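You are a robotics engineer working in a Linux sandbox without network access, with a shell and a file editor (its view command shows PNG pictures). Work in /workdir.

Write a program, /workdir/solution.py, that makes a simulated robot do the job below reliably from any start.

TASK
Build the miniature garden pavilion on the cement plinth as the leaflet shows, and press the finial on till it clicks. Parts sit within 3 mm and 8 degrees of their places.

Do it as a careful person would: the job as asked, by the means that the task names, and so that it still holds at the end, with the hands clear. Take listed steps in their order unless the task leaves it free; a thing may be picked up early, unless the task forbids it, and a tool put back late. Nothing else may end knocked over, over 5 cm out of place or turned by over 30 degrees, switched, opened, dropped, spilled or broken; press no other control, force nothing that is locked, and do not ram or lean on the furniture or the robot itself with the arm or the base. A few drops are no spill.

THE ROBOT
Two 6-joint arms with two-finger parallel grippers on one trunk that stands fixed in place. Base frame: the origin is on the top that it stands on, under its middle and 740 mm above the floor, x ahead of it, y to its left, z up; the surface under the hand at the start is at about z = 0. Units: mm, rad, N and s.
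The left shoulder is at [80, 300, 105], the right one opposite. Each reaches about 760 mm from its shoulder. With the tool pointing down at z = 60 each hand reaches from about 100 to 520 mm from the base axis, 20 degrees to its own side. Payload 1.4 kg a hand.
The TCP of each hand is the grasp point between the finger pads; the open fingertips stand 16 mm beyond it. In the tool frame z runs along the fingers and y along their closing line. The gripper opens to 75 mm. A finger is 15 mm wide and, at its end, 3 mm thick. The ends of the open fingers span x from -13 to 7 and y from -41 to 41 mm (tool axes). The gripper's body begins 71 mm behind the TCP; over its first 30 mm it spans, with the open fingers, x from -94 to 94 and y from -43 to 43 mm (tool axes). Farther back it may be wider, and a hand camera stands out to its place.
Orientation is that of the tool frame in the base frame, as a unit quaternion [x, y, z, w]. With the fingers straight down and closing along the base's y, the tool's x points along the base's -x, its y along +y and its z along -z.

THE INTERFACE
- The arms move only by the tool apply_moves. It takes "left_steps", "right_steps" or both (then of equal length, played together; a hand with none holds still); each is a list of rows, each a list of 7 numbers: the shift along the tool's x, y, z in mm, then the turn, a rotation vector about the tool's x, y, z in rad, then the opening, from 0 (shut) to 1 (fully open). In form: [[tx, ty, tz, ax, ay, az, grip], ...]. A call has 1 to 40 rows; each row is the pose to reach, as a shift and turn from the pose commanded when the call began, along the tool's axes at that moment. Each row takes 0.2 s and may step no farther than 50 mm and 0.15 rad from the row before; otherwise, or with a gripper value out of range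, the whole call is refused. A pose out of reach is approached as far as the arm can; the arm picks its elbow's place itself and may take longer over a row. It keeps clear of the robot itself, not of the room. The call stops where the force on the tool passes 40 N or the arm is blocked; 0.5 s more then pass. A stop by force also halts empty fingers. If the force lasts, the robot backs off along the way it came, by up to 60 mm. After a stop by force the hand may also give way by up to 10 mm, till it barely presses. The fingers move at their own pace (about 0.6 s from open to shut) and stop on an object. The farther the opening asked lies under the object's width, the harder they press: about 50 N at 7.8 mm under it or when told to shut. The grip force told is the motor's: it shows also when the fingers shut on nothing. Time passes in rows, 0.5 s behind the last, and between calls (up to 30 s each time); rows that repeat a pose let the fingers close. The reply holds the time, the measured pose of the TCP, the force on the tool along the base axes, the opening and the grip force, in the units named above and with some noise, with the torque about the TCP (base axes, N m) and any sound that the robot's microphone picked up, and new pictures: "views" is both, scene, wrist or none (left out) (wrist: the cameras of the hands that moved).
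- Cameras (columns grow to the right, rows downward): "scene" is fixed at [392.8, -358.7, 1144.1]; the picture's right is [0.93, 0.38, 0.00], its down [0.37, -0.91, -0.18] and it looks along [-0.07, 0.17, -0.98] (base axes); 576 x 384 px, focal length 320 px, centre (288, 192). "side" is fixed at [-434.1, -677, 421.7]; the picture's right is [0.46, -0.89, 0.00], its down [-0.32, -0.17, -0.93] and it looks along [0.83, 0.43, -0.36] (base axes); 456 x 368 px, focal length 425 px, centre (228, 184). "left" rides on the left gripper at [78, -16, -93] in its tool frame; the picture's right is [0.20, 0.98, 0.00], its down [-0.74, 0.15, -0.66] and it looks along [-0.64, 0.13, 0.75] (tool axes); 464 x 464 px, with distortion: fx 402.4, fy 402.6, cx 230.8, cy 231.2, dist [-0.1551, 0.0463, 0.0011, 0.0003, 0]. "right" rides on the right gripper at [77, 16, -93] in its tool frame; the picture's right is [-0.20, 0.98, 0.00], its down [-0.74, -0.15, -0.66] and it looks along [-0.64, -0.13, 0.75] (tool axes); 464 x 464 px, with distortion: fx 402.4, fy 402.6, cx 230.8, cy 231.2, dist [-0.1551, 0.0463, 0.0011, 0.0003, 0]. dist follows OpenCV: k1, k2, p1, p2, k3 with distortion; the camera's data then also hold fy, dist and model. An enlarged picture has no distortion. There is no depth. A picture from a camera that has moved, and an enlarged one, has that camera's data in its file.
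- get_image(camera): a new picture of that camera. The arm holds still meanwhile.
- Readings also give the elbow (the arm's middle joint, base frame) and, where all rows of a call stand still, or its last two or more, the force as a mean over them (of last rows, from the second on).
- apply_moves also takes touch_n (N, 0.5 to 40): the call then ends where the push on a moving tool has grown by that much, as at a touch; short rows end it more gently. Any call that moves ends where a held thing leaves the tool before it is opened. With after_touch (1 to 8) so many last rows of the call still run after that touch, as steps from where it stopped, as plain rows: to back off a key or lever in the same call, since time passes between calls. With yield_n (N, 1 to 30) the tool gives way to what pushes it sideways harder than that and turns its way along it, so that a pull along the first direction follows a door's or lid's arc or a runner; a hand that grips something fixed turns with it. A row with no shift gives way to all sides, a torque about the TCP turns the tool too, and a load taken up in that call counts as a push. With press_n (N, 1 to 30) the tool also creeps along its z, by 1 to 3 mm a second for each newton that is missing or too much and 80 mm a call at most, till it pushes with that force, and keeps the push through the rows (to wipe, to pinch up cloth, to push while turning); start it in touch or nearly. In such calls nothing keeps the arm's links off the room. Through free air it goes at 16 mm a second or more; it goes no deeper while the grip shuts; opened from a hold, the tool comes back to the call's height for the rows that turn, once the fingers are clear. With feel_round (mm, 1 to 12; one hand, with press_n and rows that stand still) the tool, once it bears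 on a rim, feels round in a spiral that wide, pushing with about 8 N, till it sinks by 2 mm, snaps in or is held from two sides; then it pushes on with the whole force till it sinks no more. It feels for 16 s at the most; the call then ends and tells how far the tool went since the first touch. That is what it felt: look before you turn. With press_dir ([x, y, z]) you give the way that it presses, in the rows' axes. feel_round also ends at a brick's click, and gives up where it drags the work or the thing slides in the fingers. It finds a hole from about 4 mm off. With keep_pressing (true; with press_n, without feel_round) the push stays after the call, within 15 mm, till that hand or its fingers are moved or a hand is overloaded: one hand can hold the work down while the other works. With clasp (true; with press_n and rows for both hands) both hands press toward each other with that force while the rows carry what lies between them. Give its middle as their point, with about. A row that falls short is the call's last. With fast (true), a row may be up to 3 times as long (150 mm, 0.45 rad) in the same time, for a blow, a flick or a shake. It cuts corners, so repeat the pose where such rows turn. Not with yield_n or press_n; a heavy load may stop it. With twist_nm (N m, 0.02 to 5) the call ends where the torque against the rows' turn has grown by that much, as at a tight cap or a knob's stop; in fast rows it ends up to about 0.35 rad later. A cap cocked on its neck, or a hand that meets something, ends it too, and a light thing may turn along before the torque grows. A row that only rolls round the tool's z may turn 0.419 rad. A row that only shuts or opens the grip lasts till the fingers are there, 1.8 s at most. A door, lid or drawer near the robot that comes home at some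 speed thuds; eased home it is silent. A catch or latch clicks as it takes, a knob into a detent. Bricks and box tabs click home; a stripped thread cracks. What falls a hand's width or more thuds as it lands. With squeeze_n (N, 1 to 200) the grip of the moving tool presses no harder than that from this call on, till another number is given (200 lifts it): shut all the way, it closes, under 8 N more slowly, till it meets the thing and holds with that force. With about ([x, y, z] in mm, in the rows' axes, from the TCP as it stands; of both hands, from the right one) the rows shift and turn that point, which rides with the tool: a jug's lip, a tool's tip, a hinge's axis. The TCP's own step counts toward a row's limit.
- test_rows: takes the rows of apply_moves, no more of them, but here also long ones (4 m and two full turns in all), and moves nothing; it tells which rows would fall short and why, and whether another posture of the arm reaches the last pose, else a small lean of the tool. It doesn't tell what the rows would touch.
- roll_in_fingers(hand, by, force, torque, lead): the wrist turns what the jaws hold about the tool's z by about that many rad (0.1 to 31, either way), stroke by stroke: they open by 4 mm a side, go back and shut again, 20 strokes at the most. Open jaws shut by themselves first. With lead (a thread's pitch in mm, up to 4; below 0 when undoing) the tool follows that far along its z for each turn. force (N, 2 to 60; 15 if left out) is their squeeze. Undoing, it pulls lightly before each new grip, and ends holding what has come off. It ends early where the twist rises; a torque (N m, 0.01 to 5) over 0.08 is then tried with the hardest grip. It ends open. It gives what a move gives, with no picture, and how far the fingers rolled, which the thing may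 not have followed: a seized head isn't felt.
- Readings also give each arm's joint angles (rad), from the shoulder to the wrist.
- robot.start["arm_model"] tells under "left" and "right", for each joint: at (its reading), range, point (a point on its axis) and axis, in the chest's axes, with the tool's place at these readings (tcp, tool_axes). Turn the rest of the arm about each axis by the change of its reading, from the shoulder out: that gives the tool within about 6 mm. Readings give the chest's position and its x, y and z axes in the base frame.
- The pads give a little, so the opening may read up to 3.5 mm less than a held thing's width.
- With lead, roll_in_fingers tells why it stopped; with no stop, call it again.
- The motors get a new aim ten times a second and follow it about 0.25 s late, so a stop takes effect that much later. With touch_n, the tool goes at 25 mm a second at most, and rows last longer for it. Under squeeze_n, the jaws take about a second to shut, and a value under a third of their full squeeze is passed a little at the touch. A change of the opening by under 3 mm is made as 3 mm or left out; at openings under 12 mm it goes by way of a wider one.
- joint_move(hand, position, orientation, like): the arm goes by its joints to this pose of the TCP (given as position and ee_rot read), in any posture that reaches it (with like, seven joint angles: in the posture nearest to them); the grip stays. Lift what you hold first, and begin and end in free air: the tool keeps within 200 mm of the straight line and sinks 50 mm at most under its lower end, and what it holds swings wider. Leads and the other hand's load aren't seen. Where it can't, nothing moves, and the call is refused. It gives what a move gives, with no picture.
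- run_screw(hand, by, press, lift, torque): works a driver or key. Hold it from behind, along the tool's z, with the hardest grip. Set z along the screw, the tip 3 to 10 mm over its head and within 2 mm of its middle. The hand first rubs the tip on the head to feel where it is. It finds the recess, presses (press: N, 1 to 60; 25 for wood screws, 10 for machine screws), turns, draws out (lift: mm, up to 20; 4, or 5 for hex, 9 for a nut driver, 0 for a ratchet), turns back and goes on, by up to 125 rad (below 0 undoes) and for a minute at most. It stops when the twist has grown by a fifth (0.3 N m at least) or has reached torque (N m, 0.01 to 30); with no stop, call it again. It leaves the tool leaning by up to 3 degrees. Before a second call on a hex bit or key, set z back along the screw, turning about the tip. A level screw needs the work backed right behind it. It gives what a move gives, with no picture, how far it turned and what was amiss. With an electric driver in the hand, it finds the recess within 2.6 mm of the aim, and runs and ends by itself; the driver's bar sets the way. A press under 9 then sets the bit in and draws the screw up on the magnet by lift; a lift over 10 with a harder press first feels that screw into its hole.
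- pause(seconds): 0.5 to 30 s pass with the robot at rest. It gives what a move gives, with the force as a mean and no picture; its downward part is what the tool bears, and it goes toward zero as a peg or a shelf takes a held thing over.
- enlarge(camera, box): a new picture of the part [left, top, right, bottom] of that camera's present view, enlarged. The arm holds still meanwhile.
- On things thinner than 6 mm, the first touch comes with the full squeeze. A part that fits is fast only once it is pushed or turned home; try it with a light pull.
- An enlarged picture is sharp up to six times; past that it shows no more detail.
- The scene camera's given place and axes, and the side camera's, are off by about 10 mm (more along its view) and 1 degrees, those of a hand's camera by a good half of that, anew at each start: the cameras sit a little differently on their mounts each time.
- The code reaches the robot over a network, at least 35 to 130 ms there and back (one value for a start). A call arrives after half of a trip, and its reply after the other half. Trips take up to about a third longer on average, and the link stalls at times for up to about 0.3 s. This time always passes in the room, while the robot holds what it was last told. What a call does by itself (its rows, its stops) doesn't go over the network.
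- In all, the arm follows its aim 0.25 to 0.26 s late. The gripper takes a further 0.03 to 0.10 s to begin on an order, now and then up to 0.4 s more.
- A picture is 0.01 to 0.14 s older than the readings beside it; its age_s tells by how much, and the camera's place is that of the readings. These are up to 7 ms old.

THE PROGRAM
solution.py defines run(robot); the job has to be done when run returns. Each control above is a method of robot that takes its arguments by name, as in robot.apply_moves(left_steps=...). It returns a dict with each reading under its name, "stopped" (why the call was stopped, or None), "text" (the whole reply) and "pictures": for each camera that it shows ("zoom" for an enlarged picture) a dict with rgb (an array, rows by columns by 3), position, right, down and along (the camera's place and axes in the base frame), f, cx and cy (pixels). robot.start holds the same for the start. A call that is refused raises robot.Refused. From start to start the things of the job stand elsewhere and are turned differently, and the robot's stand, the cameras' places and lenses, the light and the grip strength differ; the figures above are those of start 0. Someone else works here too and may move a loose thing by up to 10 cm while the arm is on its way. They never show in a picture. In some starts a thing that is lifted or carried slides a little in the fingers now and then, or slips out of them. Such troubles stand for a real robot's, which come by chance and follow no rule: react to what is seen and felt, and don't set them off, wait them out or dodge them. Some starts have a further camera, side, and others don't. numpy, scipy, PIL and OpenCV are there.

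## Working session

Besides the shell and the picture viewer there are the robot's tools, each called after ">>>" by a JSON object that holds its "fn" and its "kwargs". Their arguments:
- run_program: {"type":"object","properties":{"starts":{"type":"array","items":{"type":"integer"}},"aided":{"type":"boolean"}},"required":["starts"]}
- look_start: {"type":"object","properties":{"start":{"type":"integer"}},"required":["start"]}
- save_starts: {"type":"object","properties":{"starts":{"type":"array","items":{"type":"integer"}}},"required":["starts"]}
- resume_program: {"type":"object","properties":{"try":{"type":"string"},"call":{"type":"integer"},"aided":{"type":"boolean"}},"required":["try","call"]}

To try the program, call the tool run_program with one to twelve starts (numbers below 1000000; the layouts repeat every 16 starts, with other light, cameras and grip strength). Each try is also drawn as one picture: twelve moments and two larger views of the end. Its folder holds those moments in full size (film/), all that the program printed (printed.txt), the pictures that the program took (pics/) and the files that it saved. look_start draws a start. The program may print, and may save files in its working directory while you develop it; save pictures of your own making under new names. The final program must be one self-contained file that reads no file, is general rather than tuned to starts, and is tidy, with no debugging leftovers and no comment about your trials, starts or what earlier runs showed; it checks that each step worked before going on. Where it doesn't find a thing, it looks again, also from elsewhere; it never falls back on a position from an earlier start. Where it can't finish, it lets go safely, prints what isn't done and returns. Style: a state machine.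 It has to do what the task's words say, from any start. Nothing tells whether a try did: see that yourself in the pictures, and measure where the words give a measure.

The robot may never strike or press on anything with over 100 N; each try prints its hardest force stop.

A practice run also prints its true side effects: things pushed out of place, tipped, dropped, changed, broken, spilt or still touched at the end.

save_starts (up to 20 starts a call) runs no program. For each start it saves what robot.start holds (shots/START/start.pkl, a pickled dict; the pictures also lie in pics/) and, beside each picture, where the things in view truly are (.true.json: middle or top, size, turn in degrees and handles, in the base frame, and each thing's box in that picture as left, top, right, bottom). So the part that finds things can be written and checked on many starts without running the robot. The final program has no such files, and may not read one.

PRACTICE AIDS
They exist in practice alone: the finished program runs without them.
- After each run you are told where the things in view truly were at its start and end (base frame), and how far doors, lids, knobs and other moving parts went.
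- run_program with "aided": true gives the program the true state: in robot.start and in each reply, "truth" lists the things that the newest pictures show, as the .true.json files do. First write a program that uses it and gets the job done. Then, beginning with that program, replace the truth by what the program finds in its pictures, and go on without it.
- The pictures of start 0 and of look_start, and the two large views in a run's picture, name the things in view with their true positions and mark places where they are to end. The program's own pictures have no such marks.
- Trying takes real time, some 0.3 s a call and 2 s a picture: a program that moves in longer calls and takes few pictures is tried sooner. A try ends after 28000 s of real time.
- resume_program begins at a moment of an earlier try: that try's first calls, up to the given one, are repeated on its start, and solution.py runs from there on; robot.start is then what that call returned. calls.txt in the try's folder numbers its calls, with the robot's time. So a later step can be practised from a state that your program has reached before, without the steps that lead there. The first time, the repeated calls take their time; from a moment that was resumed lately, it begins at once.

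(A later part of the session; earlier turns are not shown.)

```bash
cd /workdir; cat src/80_job.py
```

```text
# ----------------------------------------------------------------------------
# The job, as a state machine: each state is a method that returns the next one.
# ----------------------------------------------------------------------------

class Lost(Trouble):
    """A thing is not where it was believed to be."""


class Job:
    MOST_TRIES = 14
    HOVER, PLUNGE = 3.0, 5.0
    DEPTH_STEPS = 0, -2, 4, -5.5, 7
    DIP = np.eye(6)[SHOULDER]

    def __init__(self, robot):
        self.robot, self.world = robot, World(robot)
        self.place = self.errand = self.watcher = self.origin = self.stand = None
        self.calibrated, self.shunned, self.tries, self.plinth_set = [], [], 0, False

    def run(self):
        state = self.fold_arms
        while state:
            try:
                state = state()
            except (Trouble, self.robot.Refused) as trouble:
                print(f"{state.__name__}: {trouble}")
                self.tries += 1
                state = self.recover if self.tries < self.MOST_TRIES + 6 else self.report

    # -- moves and looks that the states share --------------------------------

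    def find_way(self, arm, goal):
        """Takes an arm, with what it holds, through free air to a posture; returns whether there was a way."""
        path = route(arm, self.world.room(arm, now=True), goal) if np.isfinite(goal).all() else None
        if path is not None:
            arm.move(path)
            arm.anchor()
        return path is not None

    def go(self, arm, goal):
        if not self.find_way(arm, goal):
            raise Trouble(f"there is no free way for the {arm.side} arm")

    def tour(self, arm, point, nearest, farthest, count):
        """Takes a hand's camera to one place after another from which it sees a point, and yields at each."""
        for q in viewpoints(arm, self.world.room(arm, now=True), point, nearest, farthest, count):
            if self.find_way(arm, q):
                yield q

    def send_home(self, arm):
        if np.abs(arm.q - arm.HOME).max() > 4 * DEG:
            self.go(arm, arm.HOME)

    def make_way_for(self, arm):
        self.watcher = None
        self.send_home(self.world.other(arm))

    def fold_away(self):
        """Sends both arms home, the one that only watched first."""
        for arm in sorted(self.world.arms, key=lambda arm: arm is not self.watcher):
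            self.send_home(arm)
        self.watcher = None

    def rise(self, arm, straight):
        path = rising(arm, arm.tool.T, straight)
        path = path[np.isfinite(path).all(1)]
        arm.move(path if len(path) else [arm.q - np.eye(6)[SHOULDER] * 8 * DEG], 9, 0)

    def look(self, arm, *things, **ball):
        """Takes a picture and checks these things in it, after what they stand in. Returns what it says of the last."""
        world = self.world
        self.view = arm.picture(**ball)
        supports = [support for support in (world.rack, world.plinth) if any(thing.parent is support for thing in things)]
        self.seen = {thing: world.observe(thing, self.view) for thing in dict.fromkeys(supports + list(things))}
        return self.seen[things[-1]]

    def open_places(self):
        filled = [part.place for part in self.world.parts]
        return next((left for step in LEAFLET_STEPS if (left := [place for place in step if place not in filled])), [])

    # -- finding things ---------------------------------------------------------

    def fold_arms(self):
        for arm in self.world.arms:
            arm.move([arm.q - np.eye(6)[SHOULDER] * 50 * DEG, arm.HOME])
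            arm.jump(arm.HOME)
        self.world.overview = View(self.robot.get_image(camera="scene")["pictures"]["scene"], self.world.scene)
        return self.survey

    def survey(self):
        """Looks over the table with the scene camera, with the arms out of its way in one posture after another."""
        world, self.errand = self.world, None
        grid = level_grid(*(world.top() + [[100, 30], [-50, -30]]), 25, 20).reshape(-1, 3)
        unseen = np.ones(len(grid))
        self.fold_away()
        for _ in range(4):
            hidden = np.zeros(len(grid), bool)
            for arm in world.arms:
                hidden |= self.stand_aside(arm, grid, unseen)
            unseen *= np.where(hidden, 1, 0.05)
            world.overview = world.scene_view()
            world.review(world.overview)
            if world.find_missing(world.overview):
                return self.choose
        return self.sweep

    def stand_aside(self, arm, grid, weights):
        """Moves an arm to where it hides least of the weighted grid from the scene camera; returns what it hides."""
        postures = arm.HOME + np.random.default_rng(0).uniform([-90, -15, -50, -20, 0, 0], [90, 50, 25, 110, 0, 0], (400, 6)) * DEG
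        balls = arm.balls(postures)
        fit = (balls[:, 7:, 2] > 250).all(1) & (balls[:, 15:, 2] > 370).all(1) & (balls[..., 1] * -arm.camera_side > 130).all(1)
        fit &= np.isfinite(arm.chain.strain(postures)) & (self.world.room(arm, now=True).cost(arm, postures, FULL_GAP, arm.load()) == 0)
        options = [(Balls(each, 60).hides(grid, self.world.scene.T[:3, 3]), q) for each, q in zip(balls[fit], postures[fit])]
        hidden, q = min(options, key=lambda option: option[0] @ weights, default=(weights < 0, arm.HOME))
        self.go(arm, q)
        return hidden

    def sweep(self):
        """Looks over the table with the hands' cameras for what the scene camera did not show."""
        world = self.world
        for point in level_grid(*(world.top() + [[200, 130], [0, 0]]), 210, 0).reshape(-1, 3):
            arm = min(world.arms, key=lambda arm: length(point - arm.chain.base))
            self.make_way_for(arm)
            for _ in self.tour(arm, point, 380, 450, 1):
                if world.find_missing(arm.picture()):
                    return self.choose
        print("Not found:", ", ".join(thing.kind.name for thing in world.things if not thing.known))
        self.tries += 3
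        return self.choose

    def calibrate(self):
        """Learns how the errand's arm stands off its readings, by looking at large things from several sides."""
        arm, world = self.errand.arm, self.world
        self.make_way_for(arm)
        marks = sorted((thing for thing in world.things[1:5] if thing.known), key=lambda thing: length(thing.middle - arm.chain.base))
        for mark, count, opening in (marks[0], 4, FULL_GAP), (marks[1], 3, 40):
            arm.grip(opening)
            for _ in self.tour(arm, mark.middle, 250, 350, count):
                view = arm.picture()
                world.observe_fingers(arm, view)
                for thing in [mark] + [other for other in marks if other is not mark]:
                    world.observe(thing, view)
        if np.sqrt(np.trace(arm.tool.covariance(marks[0])[:3, :3])) > 4:
            raise Lost(f"the {arm.side} camera does not find the {marks[0].kind.name}")
        self.calibrated.append(arm)
        return self.choose

    # -- setting the plinth ---------------------------------------------------------

    def judge_plinth(self):
        """Plans the next pull, as long as the plinth stands where a panel could not be put in."""
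        world, here = self.world, self.world.plinth.T @ PLINTH_MIDDLE
        if self.tries < self.MOST_TRIES - 5 and panel_costs(world, [here])[0] > (14 if self.origin is None else 10.5):
            if self.origin is None:
                self.origin, self.stand = here, better_stand(world)
            self.errand = plan_pull(world, self.origin, self.stand)
        if self.errand is None:
            self.plinth_set, self.tries = True, 0
            return self.choose
        return self.hook if self.errand.arm in self.calibrated else self.calibrate

    def hook(self):
        """Brings the shut fingers over a socket of the plinth."""
        arm, plinth, pick = self.errand.arm, self.errand.part, self.errand.pick
        self.make_way_for(arm)
        arm.grip(0)
        self.go(arm, rising(arm, plinth.T @ pick, 4)[-1])
        if self.look(arm, plinth) is False:
            raise Lost("the plinth is not where it was")
        arm.move(rising(arm, plinth.T @ pick, 4)[::-1], 8, 3)
        self.line_up()
        return self.pull

    def pull(self):
        """Dips the fingertips into the socket and draws the plinth along."""
        arm, plinth, way = self.errand.arm, self.errand.part, self.errand.way
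        arm.move(arm.solve(shifted(plinth.T @ self.errand.pick, -Z * np.array([[4], [7], [10]]))), 3, 3)
        start, far = arm.tool.T, length(way) + PULL_PLAY
        for along in np.minimum(np.arange(6, far + 24, 6), far):
            if arm.strive(arm.solve(shifted(start, unit(way) * along))):
                break
        arm.relax()
        middle = dragged(plinth.T @ PLINTH_MIDDLE, self.errand.socket, way)[-1]
        self.world.lay(plinth, middle @ inverse(PLINTH_MIDDLE), 3 + length(way) / 5, 2 + length(way) / 10)
        self.rise(arm, 12)
        if not self.look(arm, plinth):
            raise Lost("the plinth is not where it was drawn to")
        return self.choose

    # -- taking a part ----------------------------------------------------------------

    def choose(self):
        """Plans the next errand."""
        world, places = self.world, self.open_places()
        self.errand, self.tries = None, self.tries + 1
        if not places or self.tries > self.MOST_TRIES:
            return self.put_away
        parts = [part for part in world.parts if part.kind in [place.kind for place in places] and part.known and not part.place]
        if not (parts and world.plinth.known and world.loaded):
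            return self.survey
        if places[0].kind is POST and not self.plinth_set:
            return self.judge_plinth
        if self.place not in places:
            self.place, self.shunned = hardest_first(world, places), []
        parts = [part for part in parts if part.kind is self.place.kind]
        parts = [part for part in parts if world.held(part)] or [part for part in parts if part.parent is world.plinth] or parts
        if not parts:
            return self.survey
        if self.place.kind is FINIAL and world.sits(parts[0], self.place):
            self.errand = plan_press(world, self.place, parts[0], self.shunned)
        else:
            self.errand = plan(world, self.place, parts, self.shunned)
        if self.errand is None:
            raise Trouble(f"neither hand can bring the {self.place.kind.name} to its place")
        if self.errand.arm.held:
            return self.bring if self.errand.place else self.set_down
        return self.pick if self.errand.arm in self.calibrated else self.calibrate

    def pick(self):
        """Brings the open hand over the part and makes sure that it is still there."""
        errand, world = self.errand, self.world
        arm, part = errand.arm, errand.part
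        self.make_way_for(arm)
        arm.grip(min(errand.grasp.width + PICK_PLAY, FULL_GAP))
        planned = part.T
        self.go(arm, rising(arm, planned @ errand.pick, part.sunk + 4)[-1])
        seen = self.look(arm, part)
        if part.parent is None and (not seen or part.kind in (STEP, FINIAL)):
            seen = world.find(part, self.view, [min(part.kind.rests, key=lambda rest: abs(lean_of(rest) - lean_of(planned)))])
        if not seen:
            if self.seen.get(part.parent) is not False:
                world.lose(part)
            raise Lost(f"the {part.kind.name} is not where it was")
        found = nearest_equal(part.kind, part.T, planned)
        errand.pick = inverse(part.T) @ found @ errand.pick
        moved = gap(planned @ errand.grasp.T, found @ errand.grasp.T)
        return self.choose if length(moved[:3]) > 12 or length(moved[3:]) > 12 * DEG else self.reach

    def pad_offset(self):
        """How far the pads stand from where they are to pinch the part."""
        errand = self.errand
        return gap(errand.part.T @ errand.pick @ pose(p=PAD), errand.arm.tool.T @ pose(p=PAD))

    def line_up(self):
        """Looks and corrects till the fingers stand where they are to."""
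        arm, part = self.errand.arm, self.errand.part
        for attempt in range(8):
            if self.look(arm, part) is False:
                raise Lost(f"the {part.kind.name} is not at the fingers")
            if (np.abs(self.pad_offset()) < np.r_[1.2, 1.4, 1.2, np.ones(3) * DEG] * (1 + attempt / 6)).all():
                return
            arm.run_up(arm.solve(part.T @ self.errand.pick))
        raise Trouble(f"the fingers do not come to the {part.kind.name}")

    def reach(self):
        """Lowers the open fingers around the part."""
        arm, part, pick = self.errand.arm, self.errand.part, self.errand.pick
        arm.move(rising(arm, part.T @ pick, part.sunk + 4)[:-4:-1], 10)
        if self.look(arm, part) is False:
            raise Lost(f"the {part.kind.name} is not under the fingers")
        arm.move(rising(arm, shifted(part.T @ pick, Z), part.sunk + 4)[-4::-1], 7, 4)
        self.line_up()
        return self.grasp

    def grasp(self):
        """Shuts the fingers, and lifts the part if they have met it."""
        arm, part, grasp = self.errand.arm, self.errand.part, self.errand.grasp
        arm.relax()
        arm.grip(0)
        if not grasp.width - 3.5 < arm.gap < grasp.width + 2:
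            raise Trouble(f"the fingers shut to {arm.gap:.1f} mm on the {part.kind.name}")
        if part.parent is not None:
            part.parent.loosen(on_top(part.parent.T, 1.5, 1, 0.01))
        local = inverse(nudge(grasp.T @ pose(p=PAD), self.pad_offset() * [1, 0, 1, 0, 1, 0]) @ pose(p=-PAD))
        part.reset(arm.tool, local, about_pads(local, spread((1.0, 0.25, 0.8), (0.5, 0.8, 0.5))))
        arm.held, part.fallen, part.astray = part, (), False
        if grasp in BULB_GRASPS:
            return self.press
        self.rise(arm, part.sunk + 4)
        self.check_hold()
        return self.bring if self.errand.place else self.set_down

    def check_hold(self, *others):
        """Makes sure that the hand still holds its part, and sees how it sits in the fingers and against the others."""
        arm, part = self.errand.arm, self.errand.part
        if arm.gap < self.errand.grasp.width / 2:
            raise Lost(f"the {part.kind.name} is no longer in the fingers")
        self.look(arm, *others, part)

    def let_go(self, straight):
        arm = self.errand.arm
        arm.relax()
        arm.held.hang_on(None)
        arm.held = None
        arm.grip(min(self.errand.grasp.width + PUT_PLAY, FULL_GAP))
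        self.rise(arm, straight)

    def set_down(self):
        """Sets the part on the table top, to be taken anew."""
        arm, part, target = self.errand.arm, self.errand.part, self.errand.put
        self.go(arm, rising(arm, target @ inverse(part.local), 4)[-1])
        self.check_hold()
        path = rising(arm, target @ inverse(part.local), 4)
        arm.move(np.vstack([path[::-1], arm.solve(shifted(target, -2.5 * Z) @ inverse(part.local))]), 6, 4)
        self.let_go(4)
        self.world.lay(part, part.T, 3, 6)
        self.look(arm, part)
        return self.choose

    # -- putting a part in ----------------------------------------------------------

    def over_rim(self, height):
        """The part's pose at this height over where it first meets its seat."""
        errand = self.errand
        seat = nearest_equal(errand.part.kind, self.world.seat(errand.place), errand.put)
        return shifted(seat, Z * (errand.place.depth + height))

    def height(self):
        return self.errand.part.T[2, 3] - self.over_rim(0)[2, 3]

    def lever(self):
        """How far the part sinks for each radian of the shoulder."""
        return length((self.errand.part.T[:3, 3] - self.errand.arm.chain.base)[:2]) - 20

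    def seat_things(self):
        """The plinth, the parts that make the errand's seat, and its part."""
        world, errand = self.world, self.errand
        return [world.plinth, *(part for part in world.parts if part.place and part.kind is errand.place.on), errand.part]

    def watch(self):
        """Looks at the part and its seat with the other hand's camera; returns what it says of the part."""
        place = self.errand.place
        rim = carry(self.world.seat(place), Z * place.depth / 2)
        return self.watcher and self.look(self.watcher, *self.seat_things(), point=rim, radius=place.kind.shape.radius + 55)

    def look_at_seat(self):
        self.watch()
        self.check_hold(*self.seat_things()[:-1])

    def bring(self):
        """Carries the part to just over its seat."""
        arm, part = self.errand.arm, self.errand.part
        self.make_way_for(arm)
        self.go(arm, rising(arm, self.over_rim(5) @ inverse(part.local), 5)[-1])
        self.look_at_seat()
        if self.seen[self.world.plinth] is False and not any(self.seen[thing] for thing in self.seen if thing is not part):
            raise Lost("the plinth is not where it was")
        arm.move(rising(arm, self.over_rim(5) @ inverse(part.local), 5)[:-4:-1], 10)
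        self.look_at_seat()
        return self.post_watcher

    def post_watcher(self):
        """Brings the other hand's camera to where it sees the part and its seat from the side."""
        world, arm = self.world, self.errand.arm
        idle = world.other(arm)
        for posture in islice(world.side_views(arm, self.seat_things()), 3):
            self.watcher = idle
            self.go(idle, posture)
            if self.look(idle, world.plinth, point=world.plinth.middle, radius=210) and self.watch():
                break
        self.check_hold(*self.seat_things()[:-1])
        return self.hover

    def foot_miss(self, T):
        """How far to the side of its seat the part's foot is at its worst corner, if the part has the pose T."""
        corners = self.errand.part.shape.corners
        foot = corners[corners[:, 2] < 3]
        return np.linalg.norm((carry(T, foot) - carry(self.over_rim(0), foot))[:, :2], axis=1).max()

    def is_guided(self):
        """Whether the part is below the rim of its seat and in line with it."""
        part = self.errand.part
        return self.height() < -2.5 and self.foot_miss(part.T) < 4 and lean_of(inverse(self.over_rim(0)) @ part.T) < 5 * DEG

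    def hover(self):
        """Lines the part up so that a dip of the shoulder alone lands it in its seat."""
        arm, part, held_up = self.errand.arm, self.errand.part, 0
        for attempt in range(10):
            goal = arm.solve(self.over_rim(0) @ inverse(part.local)) - self.DIP * self.HOVER / self.lever()
            arm.run_up(goal)
            held_up = held_up + 1 if arm.tool.T[2, 3] > arm.tool_at(goal)[2, 3] + 3 else 0
            self.look_at_seat()
            if held_up == 3:
                return self.withdraw
            self.miss = self.foot_miss(arm.tool_at(arm.q + self.DIP * self.height() / self.lever()) @ part.local)
            if self.miss < 0.7 + 0.12 * attempt and not held_up:
                break
        return self.dip

    def dip(self):
        """Lowers the part by the shoulder, and leans on it lightly if it stays on the rim."""
        arm, part = self.errand.arm, self.errand.part
        arm.play(np.linspace(arm.aim, arm.aim + self.DIP * (self.height() + self.PLUNGE) / self.lever(), 7)[1:])
        for _ in range(3):
            if 2.5 > self.height() > -3.5:
                arm.play([arm.aim + arm.lean(part.middle, -2.5 * Z)] * 3)
        self.look_at_seat()
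        return self.sink if self.is_guided() else self.withdraw

    def withdraw(self):
        """Lifts the part off its seat for another attempt, in which it is taken to lie nearer to the camera or farther."""
        errand, arm, part = self.errand, self.errand.arm, self.errand.part
        if self.world.clicked:
            return self.release
        arm.relax()
        column = shifted(part.T, Z * np.linspace(0, max(12 - self.height(), 6), 8)[1:, None])
        arm.move(arm.solve(column @ inverse(part.local)), 4)
        arm.anchor()
        arm.forget_lag()
        if errand.attempts == len(self.DEPTH_STEPS):
            raise Trouble(f"the {part.kind.name} does not go into its place")
        ray = np.r_[unit(part.shape.middle - carry(inverse(part.T), arm.camera.T[:3, 3])), 0, 0, 0]
        part.change(ray * self.DEPTH_STEPS[errand.attempts])
        part.loosen(4 * np.outer(ray, ray))
        errand.attempts += 1
        self.look_at_seat()
        return self.hover

    def sink(self):
        """Lowers the part, which its seat now guides; down a long groove, it looks on the way."""
        arm, part = self.errand.arm, self.errand.part
        depth = self.errand.place.depth - self.errand.drop
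        for goal in [stop for stop in (18, 45) if stop < depth - 8] + [depth + 2, depth + 6]:
            heights = np.linspace(self.height(), -goal, int(abs(self.height() + goal) / 8) + 3)[1:]
            arm.move(arm.solve(np.array([self.over_rim(height) for height in heights]) @ inverse(part.local)), 3, 3)
            self.look_at_seat()
            if self.height() < 2 - depth or not self.is_guided():
                break
        if self.height() > -0.6 * depth or not self.is_guided():
            return self.withdraw
        return self.press if part.kind is FINIAL and 0 <= self.errand.grasp.tilt <= 70 else self.release

    def press(self):
        """Presses the finial down ever harder, without letting it stray, till it clicks."""
        arm, point = self.errand.arm, self.errand.part.middle
        arm.relax()
        start, aim = arm.q, arm.aim
        J = arm.chain.jacobian(start + arm.joints.offsets, point)
        for force in np.arange(2, 50, 2):
            if self.world.clicked or length(arm.reply[arm.side + "_contact_force"]) > 32:
                break
            if arm.play(np.linspace(arm.aim, aim + arm.lean(point, -force * Z), 4)[1:]):
                break
            aim = aim - 0.6 * np.linalg.solve(J, J @ (arm.q - start) * [1, 1, 0, 1, 1, 1])
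        return self.release

    def release(self):
        world, part, place = self.world, self.errand.part, self.errand.place
        seat = self.over_rim(-place.depth)
        self.let_go(place.depth + 5 - self.errand.drop)
        part.reset(world.plinth, inverse(world.plinth.T) @ seat, spread((0.7, 0.7, 1), 1.2))
        part.sunk = place.depth
        world.plinth.loosen(on_top(world.plinth.T, 0.7, 0.4, 0.01))
        return self.check

    def check(self):
        """Sees whether the part that was just let go sits in its place."""
        world, arm, part, place = self.world, self.errand.arm, self.errand.part, self.errand.place
        seen, tour = bool(self.watch()), self.tour(arm, part.middle, 220, 320, 3)
        seen |= bool(self.look(arm, *self.seat_things()))
        while not (seen and world.sits(part, place)) and next(tour, None) is not None:
            seen |= bool(self.look(arm, *self.seat_things()))
        if not (seen or world.clicked):
            print(f"The {part.kind.name} is not to be seen in its place.")
            world.let_fall(part, place)
            return self.trace
        if world.clicked or world.sits(part, place) and part.kind is not FINIAL:
            part.reset(world.plinth, nearest_equal(part.kind, part.local, place.T), part.covariance(world.plinth))
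            part.place, part.astray, self.tries = place, False, 0
            print(f"The {part.kind.name} is in its place.")
        else:
            self.shunned.append((arm, self.errand.grasp))
        return self.choose

    # -- when things go wrong, and the end -------------------------------------------

    def recover(self):
        """Lifts the hand clear, with its part if it still holds it, so that the work can be planned anew."""
        world, errand, dropped = self.world, self.errand, False
        if errand:
            arm, part = errand.arm, errand.part
            if arm.held and (world.clicked or errand.grasp in BULB_GRASPS):
                return self.release
            arm.relax()
            if arm.held:
                arm.grip(0)
                dropped = arm.gap < errand.grasp.width / 2
            elif errand.grasp and arm.gap < errand.grasp.width + PUT_PLAY:
                arm.grip(min(errand.grasp.width + PUT_PLAY, FULL_GAP))
            if dropped:
                arm.held = None
                world.let_fall(part, errand.place)
            elif errand.grasp:
                self.shunned.append((arm, errand.grasp))
            column = arm.solve(shifted(arm.tool.T, Z * np.arange(0, 130, 5)[:, None]))
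            column = column[np.isfinite(column).all(1)]
            self.rise(arm, 5 * (world.room(arm).measure(arm, column, arm.opening, arm.load())[0] == 0).sum() + 1)
            arm.anchor()
        return self.put_away if self.tries >= self.MOST_TRIES else self.trace if dropped else self.survey

    def trace(self):
        """Looks from several sides for a part that has left the fingers, around where it fell."""
        world, arm, part, place = self.world, self.errand.arm, self.errand.part, self.errand.place
        self.make_way_for(arm)
        arm.grip(FULL_GAP)
        for _ in self.tour(arm, part.middle, 260, 360, 4):
            self.look(arm, world.plinth, world.rack)
            if not part.known or world.observe(part, self.view) is False:
                world.find(part, self.view, part.kind.rests)
        return self.survey if not part.known else self.check if place and world.sits(part, place) else self.choose

    def put_away(self):
        """Sets down what a hand still holds, and folds the arms away."""
        world = self.world
        for arm in world.arms:
            if arm.held:
                self.errand = plan_set_down(world, arm.held)
                if self.errand:
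                    return self.set_down
        self.fold_away()
        return self.report

    def report(self):
        filled = [part.place for part in self.world.parts]
        missing = [place.kind.name for step in LEAFLET_STEPS for place in step if place not in filled]
        print("Not put in place: " + ", ".join(missing) if missing else "The pavilion is built, and the finial has clicked on.")


def run(robot):
    Job(robot).run()
```

```bash
cd /workdir; cat src/60_world.py src/70_plan.py
```

```text
# ----------------------------------------------------------------------------
# The things on the table: keeping track of them, and finding them anew.
# ----------------------------------------------------------------------------

def level_grid(low, high, cell, z):
    return np.stack(np.meshgrid(np.arange(low[0], high[0], cell), np.arange(low[1], high[1], cell), z, indexing="ij"), -1)[:, :, 0]


def on_top(T, shift, degrees, play=0.1):
    """The covariance of a pose T that is unsure along the top, and by play against it."""
    return in_axes(T[:3, :3], spread((shift, shift, play), (play, play, degrees)))


def about_pads(T, covariance):
    """A covariance given at the finger pads along the tool's axes, for a thing with the pose T in the tool."""
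    A = adjoint(inverse(T) @ pose(p=PAD))
    return A @ covariance @ A.T


class World:
    REACH = np.array([(-100.0, -900.0), (900.0, 900.0)])
    MAST = Shape().block(circle(40, n=12), 0, 900).block(circle(62, n=12), 0, 45)
    ARM_BASE = Shape().block(square(90, -20), 0, 110).block(rectangle(80, 210, -35), 0, 12)

    def __init__(self, robot):
        self.robot, self.belief, self.sounds = robot, Belief(), []
        self.arms = [Arm(robot, self.belief, side, self.sounds) for side in ("left", "right")]
        first = robot.start["pictures"]["scene"]
        self.scene = Camera(self.belief, None, told_pose(first), spread((7, 7, 13), 0.8), first)
        self.leaflet, self.plinth, self.rack = [Thing(self.belief, kind) for kind in (LEAFLET, PLINTH, RACK)]
        self.parts = [Thing(self.belief, place.kind) for step in LEAFLET_STEPS for place in step]
        self.things = [self.leaflet, self.plinth, self.rack] + sorted(self.parts, key=lambda part: -part.shape.radius)
        self.fixtures = [(self.MAST, np.eye(4))] + [(self.ARM_BASE, flat_pose(*arm.chain.base[:2])) for arm in self.arms]
        self.overview, self.loaded = None, False

    @property
    def clicked(self):
        """Whether the finial was heard to click on, and not to pop off again."""
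        return bool(self.sounds) and self.sounds[-1] != "pop"

    def held(self, thing):
        return any(arm.held is thing for arm in self.arms)

    def top(self):
        """The corners of the table top, as far as it shows or things stand on it."""
        if self.overview is None:
            return self.REACH
        grid = level_grid(*self.REACH, 10, 0)
        blue = cv2.morphologyEx(self.overview.at(self.overview.mask(TOP), grid), cv2.MORPH_OPEN, np.ones((7, 7))) > 0.5
        corners = [carry(thing.T, thing.shape.corners) for thing in self.things if thing.known]
        points = np.vstack([grid[blue], *corners, *(each - 100 * Y for each in corners)])
        return np.array([points.min(0)[:2], points.max(0)[:2]])

    def other(self, arm):
        return next(each for each in self.arms if each is not arm)

    def room(self, arm, without=(), extra=(), now=False):
        """What this arm has to keep clear of, with the other one at home. Walls bound the top ahead and to the right.
        now: with both arms where they are, and free to leave from there."""
        bodies = [(thing.shape, thing.T) for thing in self.things if thing.known and not self.held(thing) and thing not in without]
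        other, ((_, right), (far, left)) = self.other(arm), self.top()
        spheres = other.balls(other.q if now else other.HOME)
        if now and other.held:
            spheres = np.vstack([spheres, carry(other.held.T, other.held.shape.skin[:15])])
        room = Room(self.fixtures + bodies + list(extra), [(-380, right + 30), (far, left + 150)], spheres)
        if now:
            room.cramped = np.maximum(10 - room.measure(arm, arm.q, arm.opening, arm.load())[1], 0)
        return room

    def ground(self, points):
        """How high the top, or the plinth or the holder on it, is under these points."""
        heights = np.zeros(points.shape[:-1])
        for support in self.plinth, self.rack:
            local = carry(inverse(support.T), points)
            for corners in support.shape.solids * support.known:
                inside = ((local > corners.min(0)) & (local < corners.max(0)))[..., :2].all(-1)
                heights = np.maximum(heights, inside * corners[:, 2].max())
        return heights

    def headroom(self, thing):
        return self.room(self.arms[0], without=[thing]).headroom(carry(thing.T, thing.shape.skin))

    def side_views(self, arm, things):
        """Postures in which the other hand's camera sees these things well and from another side than this arm's, the best first."""
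        idle, point = self.other(arm), things[-1].middle
        covers = [(thing.shape, thing.T) for thing in self.things if thing.known] + arm.covers()

        def merit(q):
            eye = (idle.tool_at(q) @ idle.camera.local)[:3, 3]
            shown = 0
            for thing in things:
                points = carry(thing.T, thing.shape.skin[::3])
                hidden = [shape.hides(carry(inverse(T), points), carry(inverse(T), eye)) for shape, T in covers]
                shown += np.sqrt(1 - np.any(hidden, 0).mean()) * (1 if thing is things[-1] else 1 / (len(things) - 1))
            ray = unit(eye - point)
            return 6 * shown - length(eye - point) / 300 - (ray @ unit(arm.camera.T[:3, 3] - point)) ** 2 - ray[2] ** 2

        room, usual = self.room(idle, now=True), self.room(idle, now=True)
        for room.apart in 185, 155, 130:
            postures = sorted(viewpoints(idle, room, point, 280, 700, 16, aslant=True), key=merit, reverse=True)
            yield from (q for q in postures[:6] if route(idle, usual, q) is not None)

    def seat(self, place):
        """A place's pose in the room, going by where the parts that hold it there have come to stand."""
        holders = [part for part in self.parts if part.place and part.kind is place.on
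                   and length((part.place.T - place.T)[:2, 3]) < 75]
        if not holders:
            return self.plinth.T @ place.T
        marks = [(0, 0, 90)] if place.on is POST else at_height(CORNERS, place.T[2, 3] - holders[0].place.T[2, 3])
        ideal = np.vstack([carry(part.place.T, marks) for part in holders])
        real = np.vstack([carry(part.local, marks) for part in holders])
        a, b = [(points - points.mean(0))[:, :2] @ [1, 1j] for points in (ideal, real)]
        middle = ideal.mean(0) + np.clip((real - ideal).mean(0), [-3, -3, -0.5], [3, 3, 1.2])
        fitted = flat_pose(*middle, np.angle(b @ a.conj())) @ flat_pose(*-ideal.mean(0))
        return self.plinth.T @ fitted @ place.T

    def sits(self, part, place):
        """Whether a part is down in its seat, which leaves it no play to the sides."""
        off = gap(nearest_equal(part.kind, self.seat(place), part.T), part.T)
        return part.known and length(off[:2]) < 4.5 and abs(off[2]) < (5 if part.kind is FINIAL else 2.7) and length(off[3:]) < 4.5 * DEG

    def sight(self, thing, view, covered=True):
        """The thing as it is expected in the view, with all that may hide it."""
        back, beside, before = inverse(view.camera.T), [], []
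        for other in self.things * covered:
            in_line = Balls(other.middle[None], other.shape.radius).hides(thing.middle[None], view.camera.T[:3, 3], thing.shape.radius)
            if other is thing or not other.known or not in_line[0]:
                continue
            if self.held(thing) or self.held(other):
                before.append((other.shape, back @ other.T, 0.5))
            else:
                beside.append((other.shape, inverse(thing.T) @ other.T, -0.12))
        for arm in self.arms:
            if view.camera is arm.camera:
                before.append((gripper_shape(round(arm.gap)), back @ arm.tool.T, 0.8))
            elif view.camera is self.scene:
                before.append((Balls(arm.balls(arm.q), 45), back, 0))
            elif thing is arm.held:
                beside += [(shape, inverse(thing.T) @ T, 1) for shape, T in arm.covers()]
            else:
                before += [(shape, back @ T, 2) for shape, T in arm.covers()]
        return Sight(view, thing.shape, back @ thing.T, thing.covariance(view.camera), beside, before)

    def take_in(self, frame, sight):
        noise = 0.08 + 0.22 * length(sight.T[:3, 3]) / min(sight.view.f, 900) + 4 * (frame is self.leaflet)
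        floor = spread(noise, max(noise / sight.shape.radius / DEG, 0.06))
        same_spot = self.held(frame) and frame.parent is sight.view.camera.parent
        ray = (1 if same_spot else 0.25) * (sight.shape.middle - inverse(sight.T)[:3, 3]) / sight.shape.radius
        floor[:3, :3] += np.outer(ray, ray)
        self.belief.learn(frame, sight.view.camera, sight.T, sight.information, sight.pull, floor)

    def doubts(self, thing, view):
        """How a thing may have been disturbed since it was last seen. Each entry: the covariance of that,
        the merit under which the expected pose is doubted, and the merit that another pose has to reach."""
        if self.held(thing):
            play, least = about_pads(thing.local, spread((4, 0.4, 4), (1.5, 7, 1.5))), 0.55 if thing.parent is view.camera.parent else 0.7
            return [(play, 0.8, least), (5 * play, 0.45, max(least, 0.62))]
        if thing.parent is None:
            return [(on_top(thing.T, 8, 5), 0.8, 0.55)]
        if thing.astray:
            return [(spread(3, (5, 5, 15)), 0.8, 0.55)]
        return [(spread((1, 1, 2.5), (2.5, 2.5, 1)), 0.55 if thing.parent is self.rack else 0.75, 0.55)]

    def observe(self, thing, view):
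        """Learns from the view. True: the thing is there; False: it is not; None: the view can't tell."""
        sight, colour = self.sight(thing, view), thing.kind.colour
        if sight.sample() < 14:
            return None
        in_sight, added = sight.shares(colour)[0], spread(0, 0)
        sight.search()
        there = sight.is_of(colour) or sight.merit > 0.47 and len(sight.points) > 80
        for play, enough, least in self.doubts(thing, view) if in_sight > 0.3 or not thing.place else ():
            if sight.merit < enough:
                wide = Sight(view, thing.shape, sight.expected, thing.covariance(view.camera) + play, sight.beside, sight.before).search()
                if wide.merit > max(sight.merit + 0.12, least) and wide.evidence > sight.evidence and wide.is_of(colour):
                    sight, added, there = wide, play, True
        if there:
            thing.loosen(added)
            self.take_in(thing, sight)
            return True
        return False if in_sight > 0.25 else None

    def observe_fingers(self, arm, view):
        """Learns how the camera sits on the hand."""
        sight = Sight(view, gripper_shape(round(arm.gap, 1)), inverse(arm.camera.local), arm.tool.covariance(arm.camera))
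        if sight.search().merit > 0.5:
            self.take_in(arm.tool, sight)

    def spots(self, kind, view):
        """Where the view shows a patch of this kind's colour and size that nothing else accounts for."""
        mask, back = view.mask(kind.colour).copy(), inverse(view.camera.T)
        taken = [carry(thing.T, thing.shape.corners) for thing in self.things
                 if thing.known and (thing is self.leaflet or thing.kind.colour.is_like(kind.colour))]
        taken += [carry(T, solid) for shape, T in self.fixtures for solid in shape.solids]
        disc = at_height(circle(42, n=12), 0) @ back[:3, :3]
        taken += [ball + disc for arm in self.arms if view.camera is not arm.camera for ball in arm.balls(arm.q)]
        for corners in taken:
            if (carry(back, corners)[:, 2] > 10).all():
                outline = cv2.convexHull(view.project(carry(back, corners)).astype(np.int32))
                cv2.polylines(cv2.fillConvexPoly(mask, outline, 0), [outline], True, 0, 4)
        cell = max(kind.shape.radius / 8, 2.5)
        grid = level_grid(*(self.top() + (0 if kind is LEAFLET else [[25], [-25]])), cell, min(kind.shape.middle[2], 15))
        grid[..., 2] += self.ground(grid)
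        level, size = view.at(mask, grid), kind.shape.radius / cell
        score = np.subtract(*(cv2.GaussianBlur(level, (0, 0), size * k, borderType=cv2.BORDER_CONSTANT) for k in (0.65, 1.2)))
        peaks = (score == cv2.dilate(score, np.ones((int(size) + 2,) * 2))) & (score > max(0.015, 0.2 * score.max()))
        return grid[peaks][np.argsort(-score[peaks])[:6]]

    def close_up(self, view, point, radius):
        """A sharper view of something that shows too small in the scene camera's."""
        seen = carry(inverse(view.camera.T), point)
        if view.camera is not self.scene or radius * view.f / seen[2] > 40:
            return view
        box = box_around(self.robot.start["pictures"]["scene"], seen, 0)
        return View(self.robot.enlarge(camera="scene", box=box)["pictures"]["zoom"], self.scene)

    def raised(self, thing, T):
        """Whether a part at T lies on the plinth or the holder, or against them."""
        return thing in self.parts and self.ground(carry(T, thing.shape.skin)).any()

    def trial(self, thing, view, T, covariance, count, draws):
        """Searches for a thing near the pose T; returns how sure it is to be there, and the sight."""
        thing.reset(None, T, covariance)
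        sight = self.sight(thing, view).search(count, draws)
        in_sight, coloured = sight.shares(thing.kind.colour)
        apart = max(sight.apartness(thing.kind.colour) / 0.5, 0.85 * self.raised(thing, T))
        return sight.merit * min(1, len(sight.points) / 25, in_sight / 0.5, coloured / 0.4, apart), sight

    def find(self, thing, whole, rests):
        """Searches all of a view for a thing that lies in one of these ways, and first where it may have fallen."""
        kind, radius = thing.kind, thing.shape.radius
        self.lose(thing)
        last, last_yaw = (thing.parent, thing.local, thing.covariance(thing.parent)), yaw_of(thing.T)
        tried = [self.trial(thing, self.close_up(whole, T[:3, 3], radius), T, spread(6, 8), 4, 120) for T in thing.fallen]
        spots = list(self.spots(kind, whole))
        for T in thing.fallen[-1:]:
            near = carry(T, kind.shape.middle) + at_height(np.vstack([(0, 0), circle(24, n=6), circle(46, n=11)]), 0)
            spots += [(x, y, z) for (x, y, _), z in zip(near, self.ground(near)) if z]
        for spot in map(np.array, spots):
            if any(merit > 0.75 for merit, _ in tried):
                break
            view, guesses = self.close_up(whole, spot, radius), []
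            for rest in rests:
                for yaw in kind.yaws(rest, last_yaw):
                    T = flat_pose(*spot[:2], self.ground(spot[None])[0], yaw) @ rest
                    thing.reset(None, T, on_top(T, 2 + radius / 5, 6))
                    guesses += [(score, view.camera.T @ T) for score, T in self.sight(thing, view, False).guesses(1)]
            for _, T in sorted(guesses, key=lambda each: -each[0])[:5]:
                tried.append(self.trial(thing, view, T, on_top(T, 2 + radius / 40, 5, 6 if self.raised(thing, T) else 1), 1, 12))
        merit, sight = max(tried, key=lambda each: each[0], default=(0, None))
        if merit <= 0.5:
            thing.reset(*last)
            return False
        T = whole.camera.T @ sight.T
        if self.raised(thing, T):
            support = min(self.plinth, self.rack, key=lambda support: length(support.middle - T[:3, 3]))
            thing.reset(support, inverse(support.T) @ T, spread(4, 6))
            thing.known, thing.sunk = True, max(-self.headroom(thing), 0)
        else:
            self.lay(thing, T, 100, 30)
        self.take_in(thing, sight)
        thing.astray = thing.parent is not None
        return True

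    def lay(self, thing, T, shift, degrees):
        """Takes a thing to lie on the top, in the way that is nearest to T."""
        T, rest = max(((equal, rest) for equal in thing.kind.equals(T) for rest in thing.kind.rests), key=lambda pair: pair[0][2, :3] @ pair[1][2, :3])
        T = flat_pose(*carry(T, thing.shape.middle)[:2], 0, yaw_of(T @ inverse(rest))) @ rest
        thing.reset(None, T, on_top(T, shift, degrees, 0.1 if lean_of(rest) < 0.1 else 0.7))
        thing.known, thing.sunk = True, 0

    def lose(self, thing):
        thing.known, thing.place = False, None

    def let_fall(self, part, place):
        """Takes a part to have fallen from where it last was: straight down, or into its place if that was under it."""
        self.lose(part)
        below = shifted(part.T, -Z * max(self.headroom(part), 0))
        seats = [nearest_equal(part.kind, self.seat(place), below)] if place else []
        part.fallen = [seat for seat in seats if length((seat - below)[:2, 3]) < 15] + [below]
        part.reset(None, below, spread(6, 8))

    def review(self, view):
        """Checks all that lies loose. The plinth and the holder, which may be covered, count as moved only if they show elsewhere."""
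        for thing in self.things:
            if thing.known and thing.parent is None and self.observe(thing, view) is False:
                self.lose(thing)
                if thing in (self.plinth, self.rack):
                    self.find(thing, view, thing.kind.rests)
                    thing.known = True

    def find_missing(self, view):
        """Searches a view for all that is missing, first in the slot that it was last seen in; returns whether everything is known then."""
        for thing in self.things:
            if not thing.known and thing.parent is not None:
                thing.known = bool(self.observe(thing, view))
            if not thing.known and (self.loaded or thing.kind not in (POST, SCREEN, RAILING)):
                rests = thing.kind.rests[::-1] if thing.kind is FINIAL else thing.kind.rests
                self.find(thing, view, rests if thing.fallen else rests[:1])
                if not (thing.known or thing.fallen) and self.loaded and rests[1:]:
                    self.find(thing, view, rests[1:])
                if thing is self.rack and thing.known and not self.loaded:
                    self.load_rack(view)
        return all(thing.known for thing in self.things)

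    def load_rack(self, view):
        """Takes the posts and panels to stand in the holder, which is turned the way that shows them."""
        def redness(T):
            return sum(view.at(view.mask(RED), carry(T @ slot.T, POST.shape.skin)).mean() for slot in RACK_SLOTS if slot.kind is POST)

        T = max(RACK.equals(self.rack.T), key=redness)
        self.rack.reset(None, T, on_top(T, 20, 3))
        self.observe(self.rack, view)
        for slot in RACK_SLOTS:
            part = next(part for part in self.parts if part.kind is slot.kind and not part.known)
            part.reset(self.rack, slot.T, spread((0.6, 0.6, 0.3), (0.6, 0.6, 0.5)))
            part.known, part.sunk = True, slot.depth
        self.loaded = True

    def scene_view(self):
        """The scene camera's picture, enlarged piece by piece where it shows the table."""
        whole = self.robot.get_image(camera="scene")["pictures"]["scene"]
        view, tiles = View(whole, self.scene), []
        pixels = view.project(carry(inverse(self.scene.T), level_grid(*self.top(), 20, 30))).reshape(-1, 2)
        step = view.size // 3
        for corner in np.unique(pixels[view.contains(pixels)] // step, axis=0) * step:
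            box = np.r_[np.maximum(corner - 3, 0), np.minimum(corner + step + 3, view.size)]
            tiles.append(self.robot.enlarge(camera="scene", box=box.astype(int).tolist())["pictures"]["zoom"])
        return View(mosaic(whole, tiles, 3), self.scene)


# ----------------------------------------------------------------------------
# Choosing the hand and the grasp that take a part to its place.
# ----------------------------------------------------------------------------

PICK_PLAY, PUT_PLAY = 22, 11
LEEWAY_COSTS = np.inf, np.inf, 3, 1.5, 0.5, 0


class Errand:
    """One pick and one put. pick: the tool's pose in the part's frame; put: the part's pose at the end.
    place: None for a stop on the table top. drop: how far the part is left to slide down by itself."""

    def __init__(self, cost, arm, part, grasp, pick, put, place=None, drop=0.0):
        self.cost, self.arm, self.part, self.grasp, self.place, self.drop = cost, arm, part, grasp, place, drop
        self.pick, self.put, self.attempts = inverse(part.T) @ pick, put @ inverse(grasp.T), 0


def pick_costs(world, arm, part):
    """For each grasp: what it costs to take the part by it, and the tool's pose for that.
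    Close to the arm's own base, the robot is asked what it allows."""
    grasps = grasps_of(part.kind)
    if world.held(part):
        costs = np.where((grasps == nearest_grasp(part)) & (arm.held is part), 4.0, np.inf)
        return costs, np.array([part.T @ grasp.T for grasp in grasps])
    room = world.room(arm)
    room.cramped[0] = 36
    costs, tools = grasp_costs(arm, room, part.kind, part.T, grasps, part.sunk + 4, PICK_PLAY)
    for k in np.flatnonzero(np.isfinite(costs)):
        q = arm.solve(tools[k])
        if room.measure(arm, q, FULL_GAP)[1][0] < 16:
            costs[k] += LEEWAY_COSTS[arm.leeway(q)]
    return costs + [grasp.cost for grasp in grasps], tools


def nearest_grasp(part):
    """The grasp that is most like the way in which a held part sits in the fingers."""
    pads = pose(p=PAD)
    return min(grasps_of(part.kind), key=lambda grasp: length(gap(pads, part.local @ grasp.T @ pads) * [1, 1, 1, 40, 40, 40]))


def put_costs(world, arm, place, built=()):
    """For each grasp: what it costs to put a part in this place, the tool's pose there and the drop that is left."""
    options = []
    for drop in (0, 15, 30, 45, 60) if place.depth > 50 else (0, 4) if place.depth > 10 else (0,):
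        T = shifted(world.seat(place), Z * drop)
        room = world.room(arm, extra=[(place.kind.shape, T)] + [(other.kind.shape, world.seat(other)) for other in built])
        costs, tools = grasp_costs(arm, room, place.kind, T, grasps_of(place.kind), place.depth + 5 - drop, PUT_PLAY)
        options.append((costs + drop / 20 + 0.3 * (drop > 0), tools, np.full(len(costs), drop)))
    best = np.argmin([costs for costs, _, _ in options], 0)
    return [np.array(each)[best, np.arange(len(best))] for each in zip(*options)]


def hardest_first(world, places):
    """The place that would be hardest to reach once the others are filled."""
    def cost(place):
        others = [other for other in places if other is not place]
        return min(np.min(put_costs(world, arm, place, others)[0] + [grasp.cost for grasp in grasps_of(place.kind)]) for arm in world.arms)

    return max(places, key=cost) if len(places) > 1 else places[0]


def dislike(arm, grasps, shunned):
    """What each grasp costs for being like those that have failed."""
    return np.array([sum(3 / (1 + abs(grasp.tilt - other.tilt) / 10) for hand, other in shunned if hand is arm) for grasp in grasps])


def plan_press(world, place, finial, shunned):
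    """The best errand that takes the finial on its pin by the bulb, where the fingers can't slide down it."""
    errands = []
    for arm in world.arms:
        costs, tools = grasp_costs(arm, world.room(arm), FINIAL, finial.T, BULB_GRASPS, 4, PICK_PLAY)
        costs += dislike(arm, BULB_GRASPS, shunned) + [grasp.cost for grasp in BULB_GRASPS]
        errands += [Errand(cost, arm, finial, grasp, tool, tool, place) for cost, grasp, tool in zip(costs, BULB_GRASPS, tools)]
    return cheapest(errands)


def cheapest(errands):
    return min((errand for errand in errands if np.isfinite(errand.cost)), key=lambda errand: errand.cost, default=None)


def plan(world, place, parts, shunned):
    """The best errand that brings one of these parts to the place, or at least nearer to it; None if there is none."""
    grasps = grasps_of(place.kind)
    puts = {arm: put_costs(world, arm, place) for arm in world.arms}
    picks = {(arm, part): pick_costs(world, arm, part) for arm in world.arms for part in parts}
    errands = []
    for (arm, part), (costs, tools) in picks.items():
        costs += dislike(arm, grasps, shunned) * (2 if world.held(part) else 1)
        k = np.argmin(costs + puts[arm][0])
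        errands.append(Errand(costs[k] + puts[arm][0][k], arm, part, grasps[k], tools[k], puts[arm][1][k], place, puts[arm][2][k]))
    best = min(errands, key=lambda errand: errand.cost)
    part = min(parts, key=lambda part: min(picks[arm, part][0].min() for arm in world.arms))
    if best.cost > 13:
        errands += stopovers(world, part, {arm: picks[arm, part] for arm in world.arms}, puts)
    return cheapest(errands) or (plan_set_down(world, part) if world.held(part) else None)


def plan_set_down(world, part):
    """The best errand that gets a held part onto the top, in whatever way."""
    return cheapest(stopovers(world, part, {arm: pick_costs(world, arm, part) for arm in world.arms}, {}))


def stopovers(world, part, picks, puts):
    """Errands that set a part down on the top where it can be taken anew, by either hand, as puts need it."""
    kind, grasps, random = part.kind, grasps_of(part.kind), np.random.default_rng(0)
    rooms = {arm: world.room(arm, without=[part]) for arm in world.arms}
    ring = at_height(np.vstack([circle(kind.shape.radius * k + 15) for k in (0, 0.5, 1)]), 6)

    def best_grasp(T, costs, play):
        options = []
        for arm in world.arms:
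            some = [k for k in np.argsort(costs[arm])[:12] if np.isfinite(costs[arm][k])]
            there, tools = grasp_costs(arm, rooms[arm], kind, T, grasps[some], 4, play)
            options += [(costs[arm][k] + cost, arm, k, tool) for k, cost, tool in zip(some, there, tools)]
        return min(options, key=lambda option: option[0], default=(np.inf,))

    errands, onward_costs = [], {arm: puts[arm][0] + [grasp.cost for grasp in grasps] for arm in puts}
    for spot in random.uniform(*(world.top() + [[130], [-130]]), (500, 2)):
        lying = random.integers(len(kind.rests)) * (lean_of(part.T) > 0.5 or kind is FINIAL or not puts)
        T = flat_pose(*spot, 0, random.uniform(0, 2 * np.pi)) @ kind.rests[lying]
        if len(errands) < 25 and rooms[world.arms[0]].freedom(ring + [*spot, 0], 0):
            onward = best_grasp(T, onward_costs, PICK_PLAY)[0] if puts else 0
            cost, *way = best_grasp(T, {arm: picks[arm][0] for arm in world.arms}, PUT_PLAY) if np.isfinite(onward) else (np.inf,)
            if np.isfinite(cost):
                arm, k, tool = way
                errands.append(Errand(cost + onward + 2 + 2 * (lying > 0) + 8 * (kind in (SCREEN, RAILING)), arm, part, grasps[k], picks[arm][1][k], tool))
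    return errands
```

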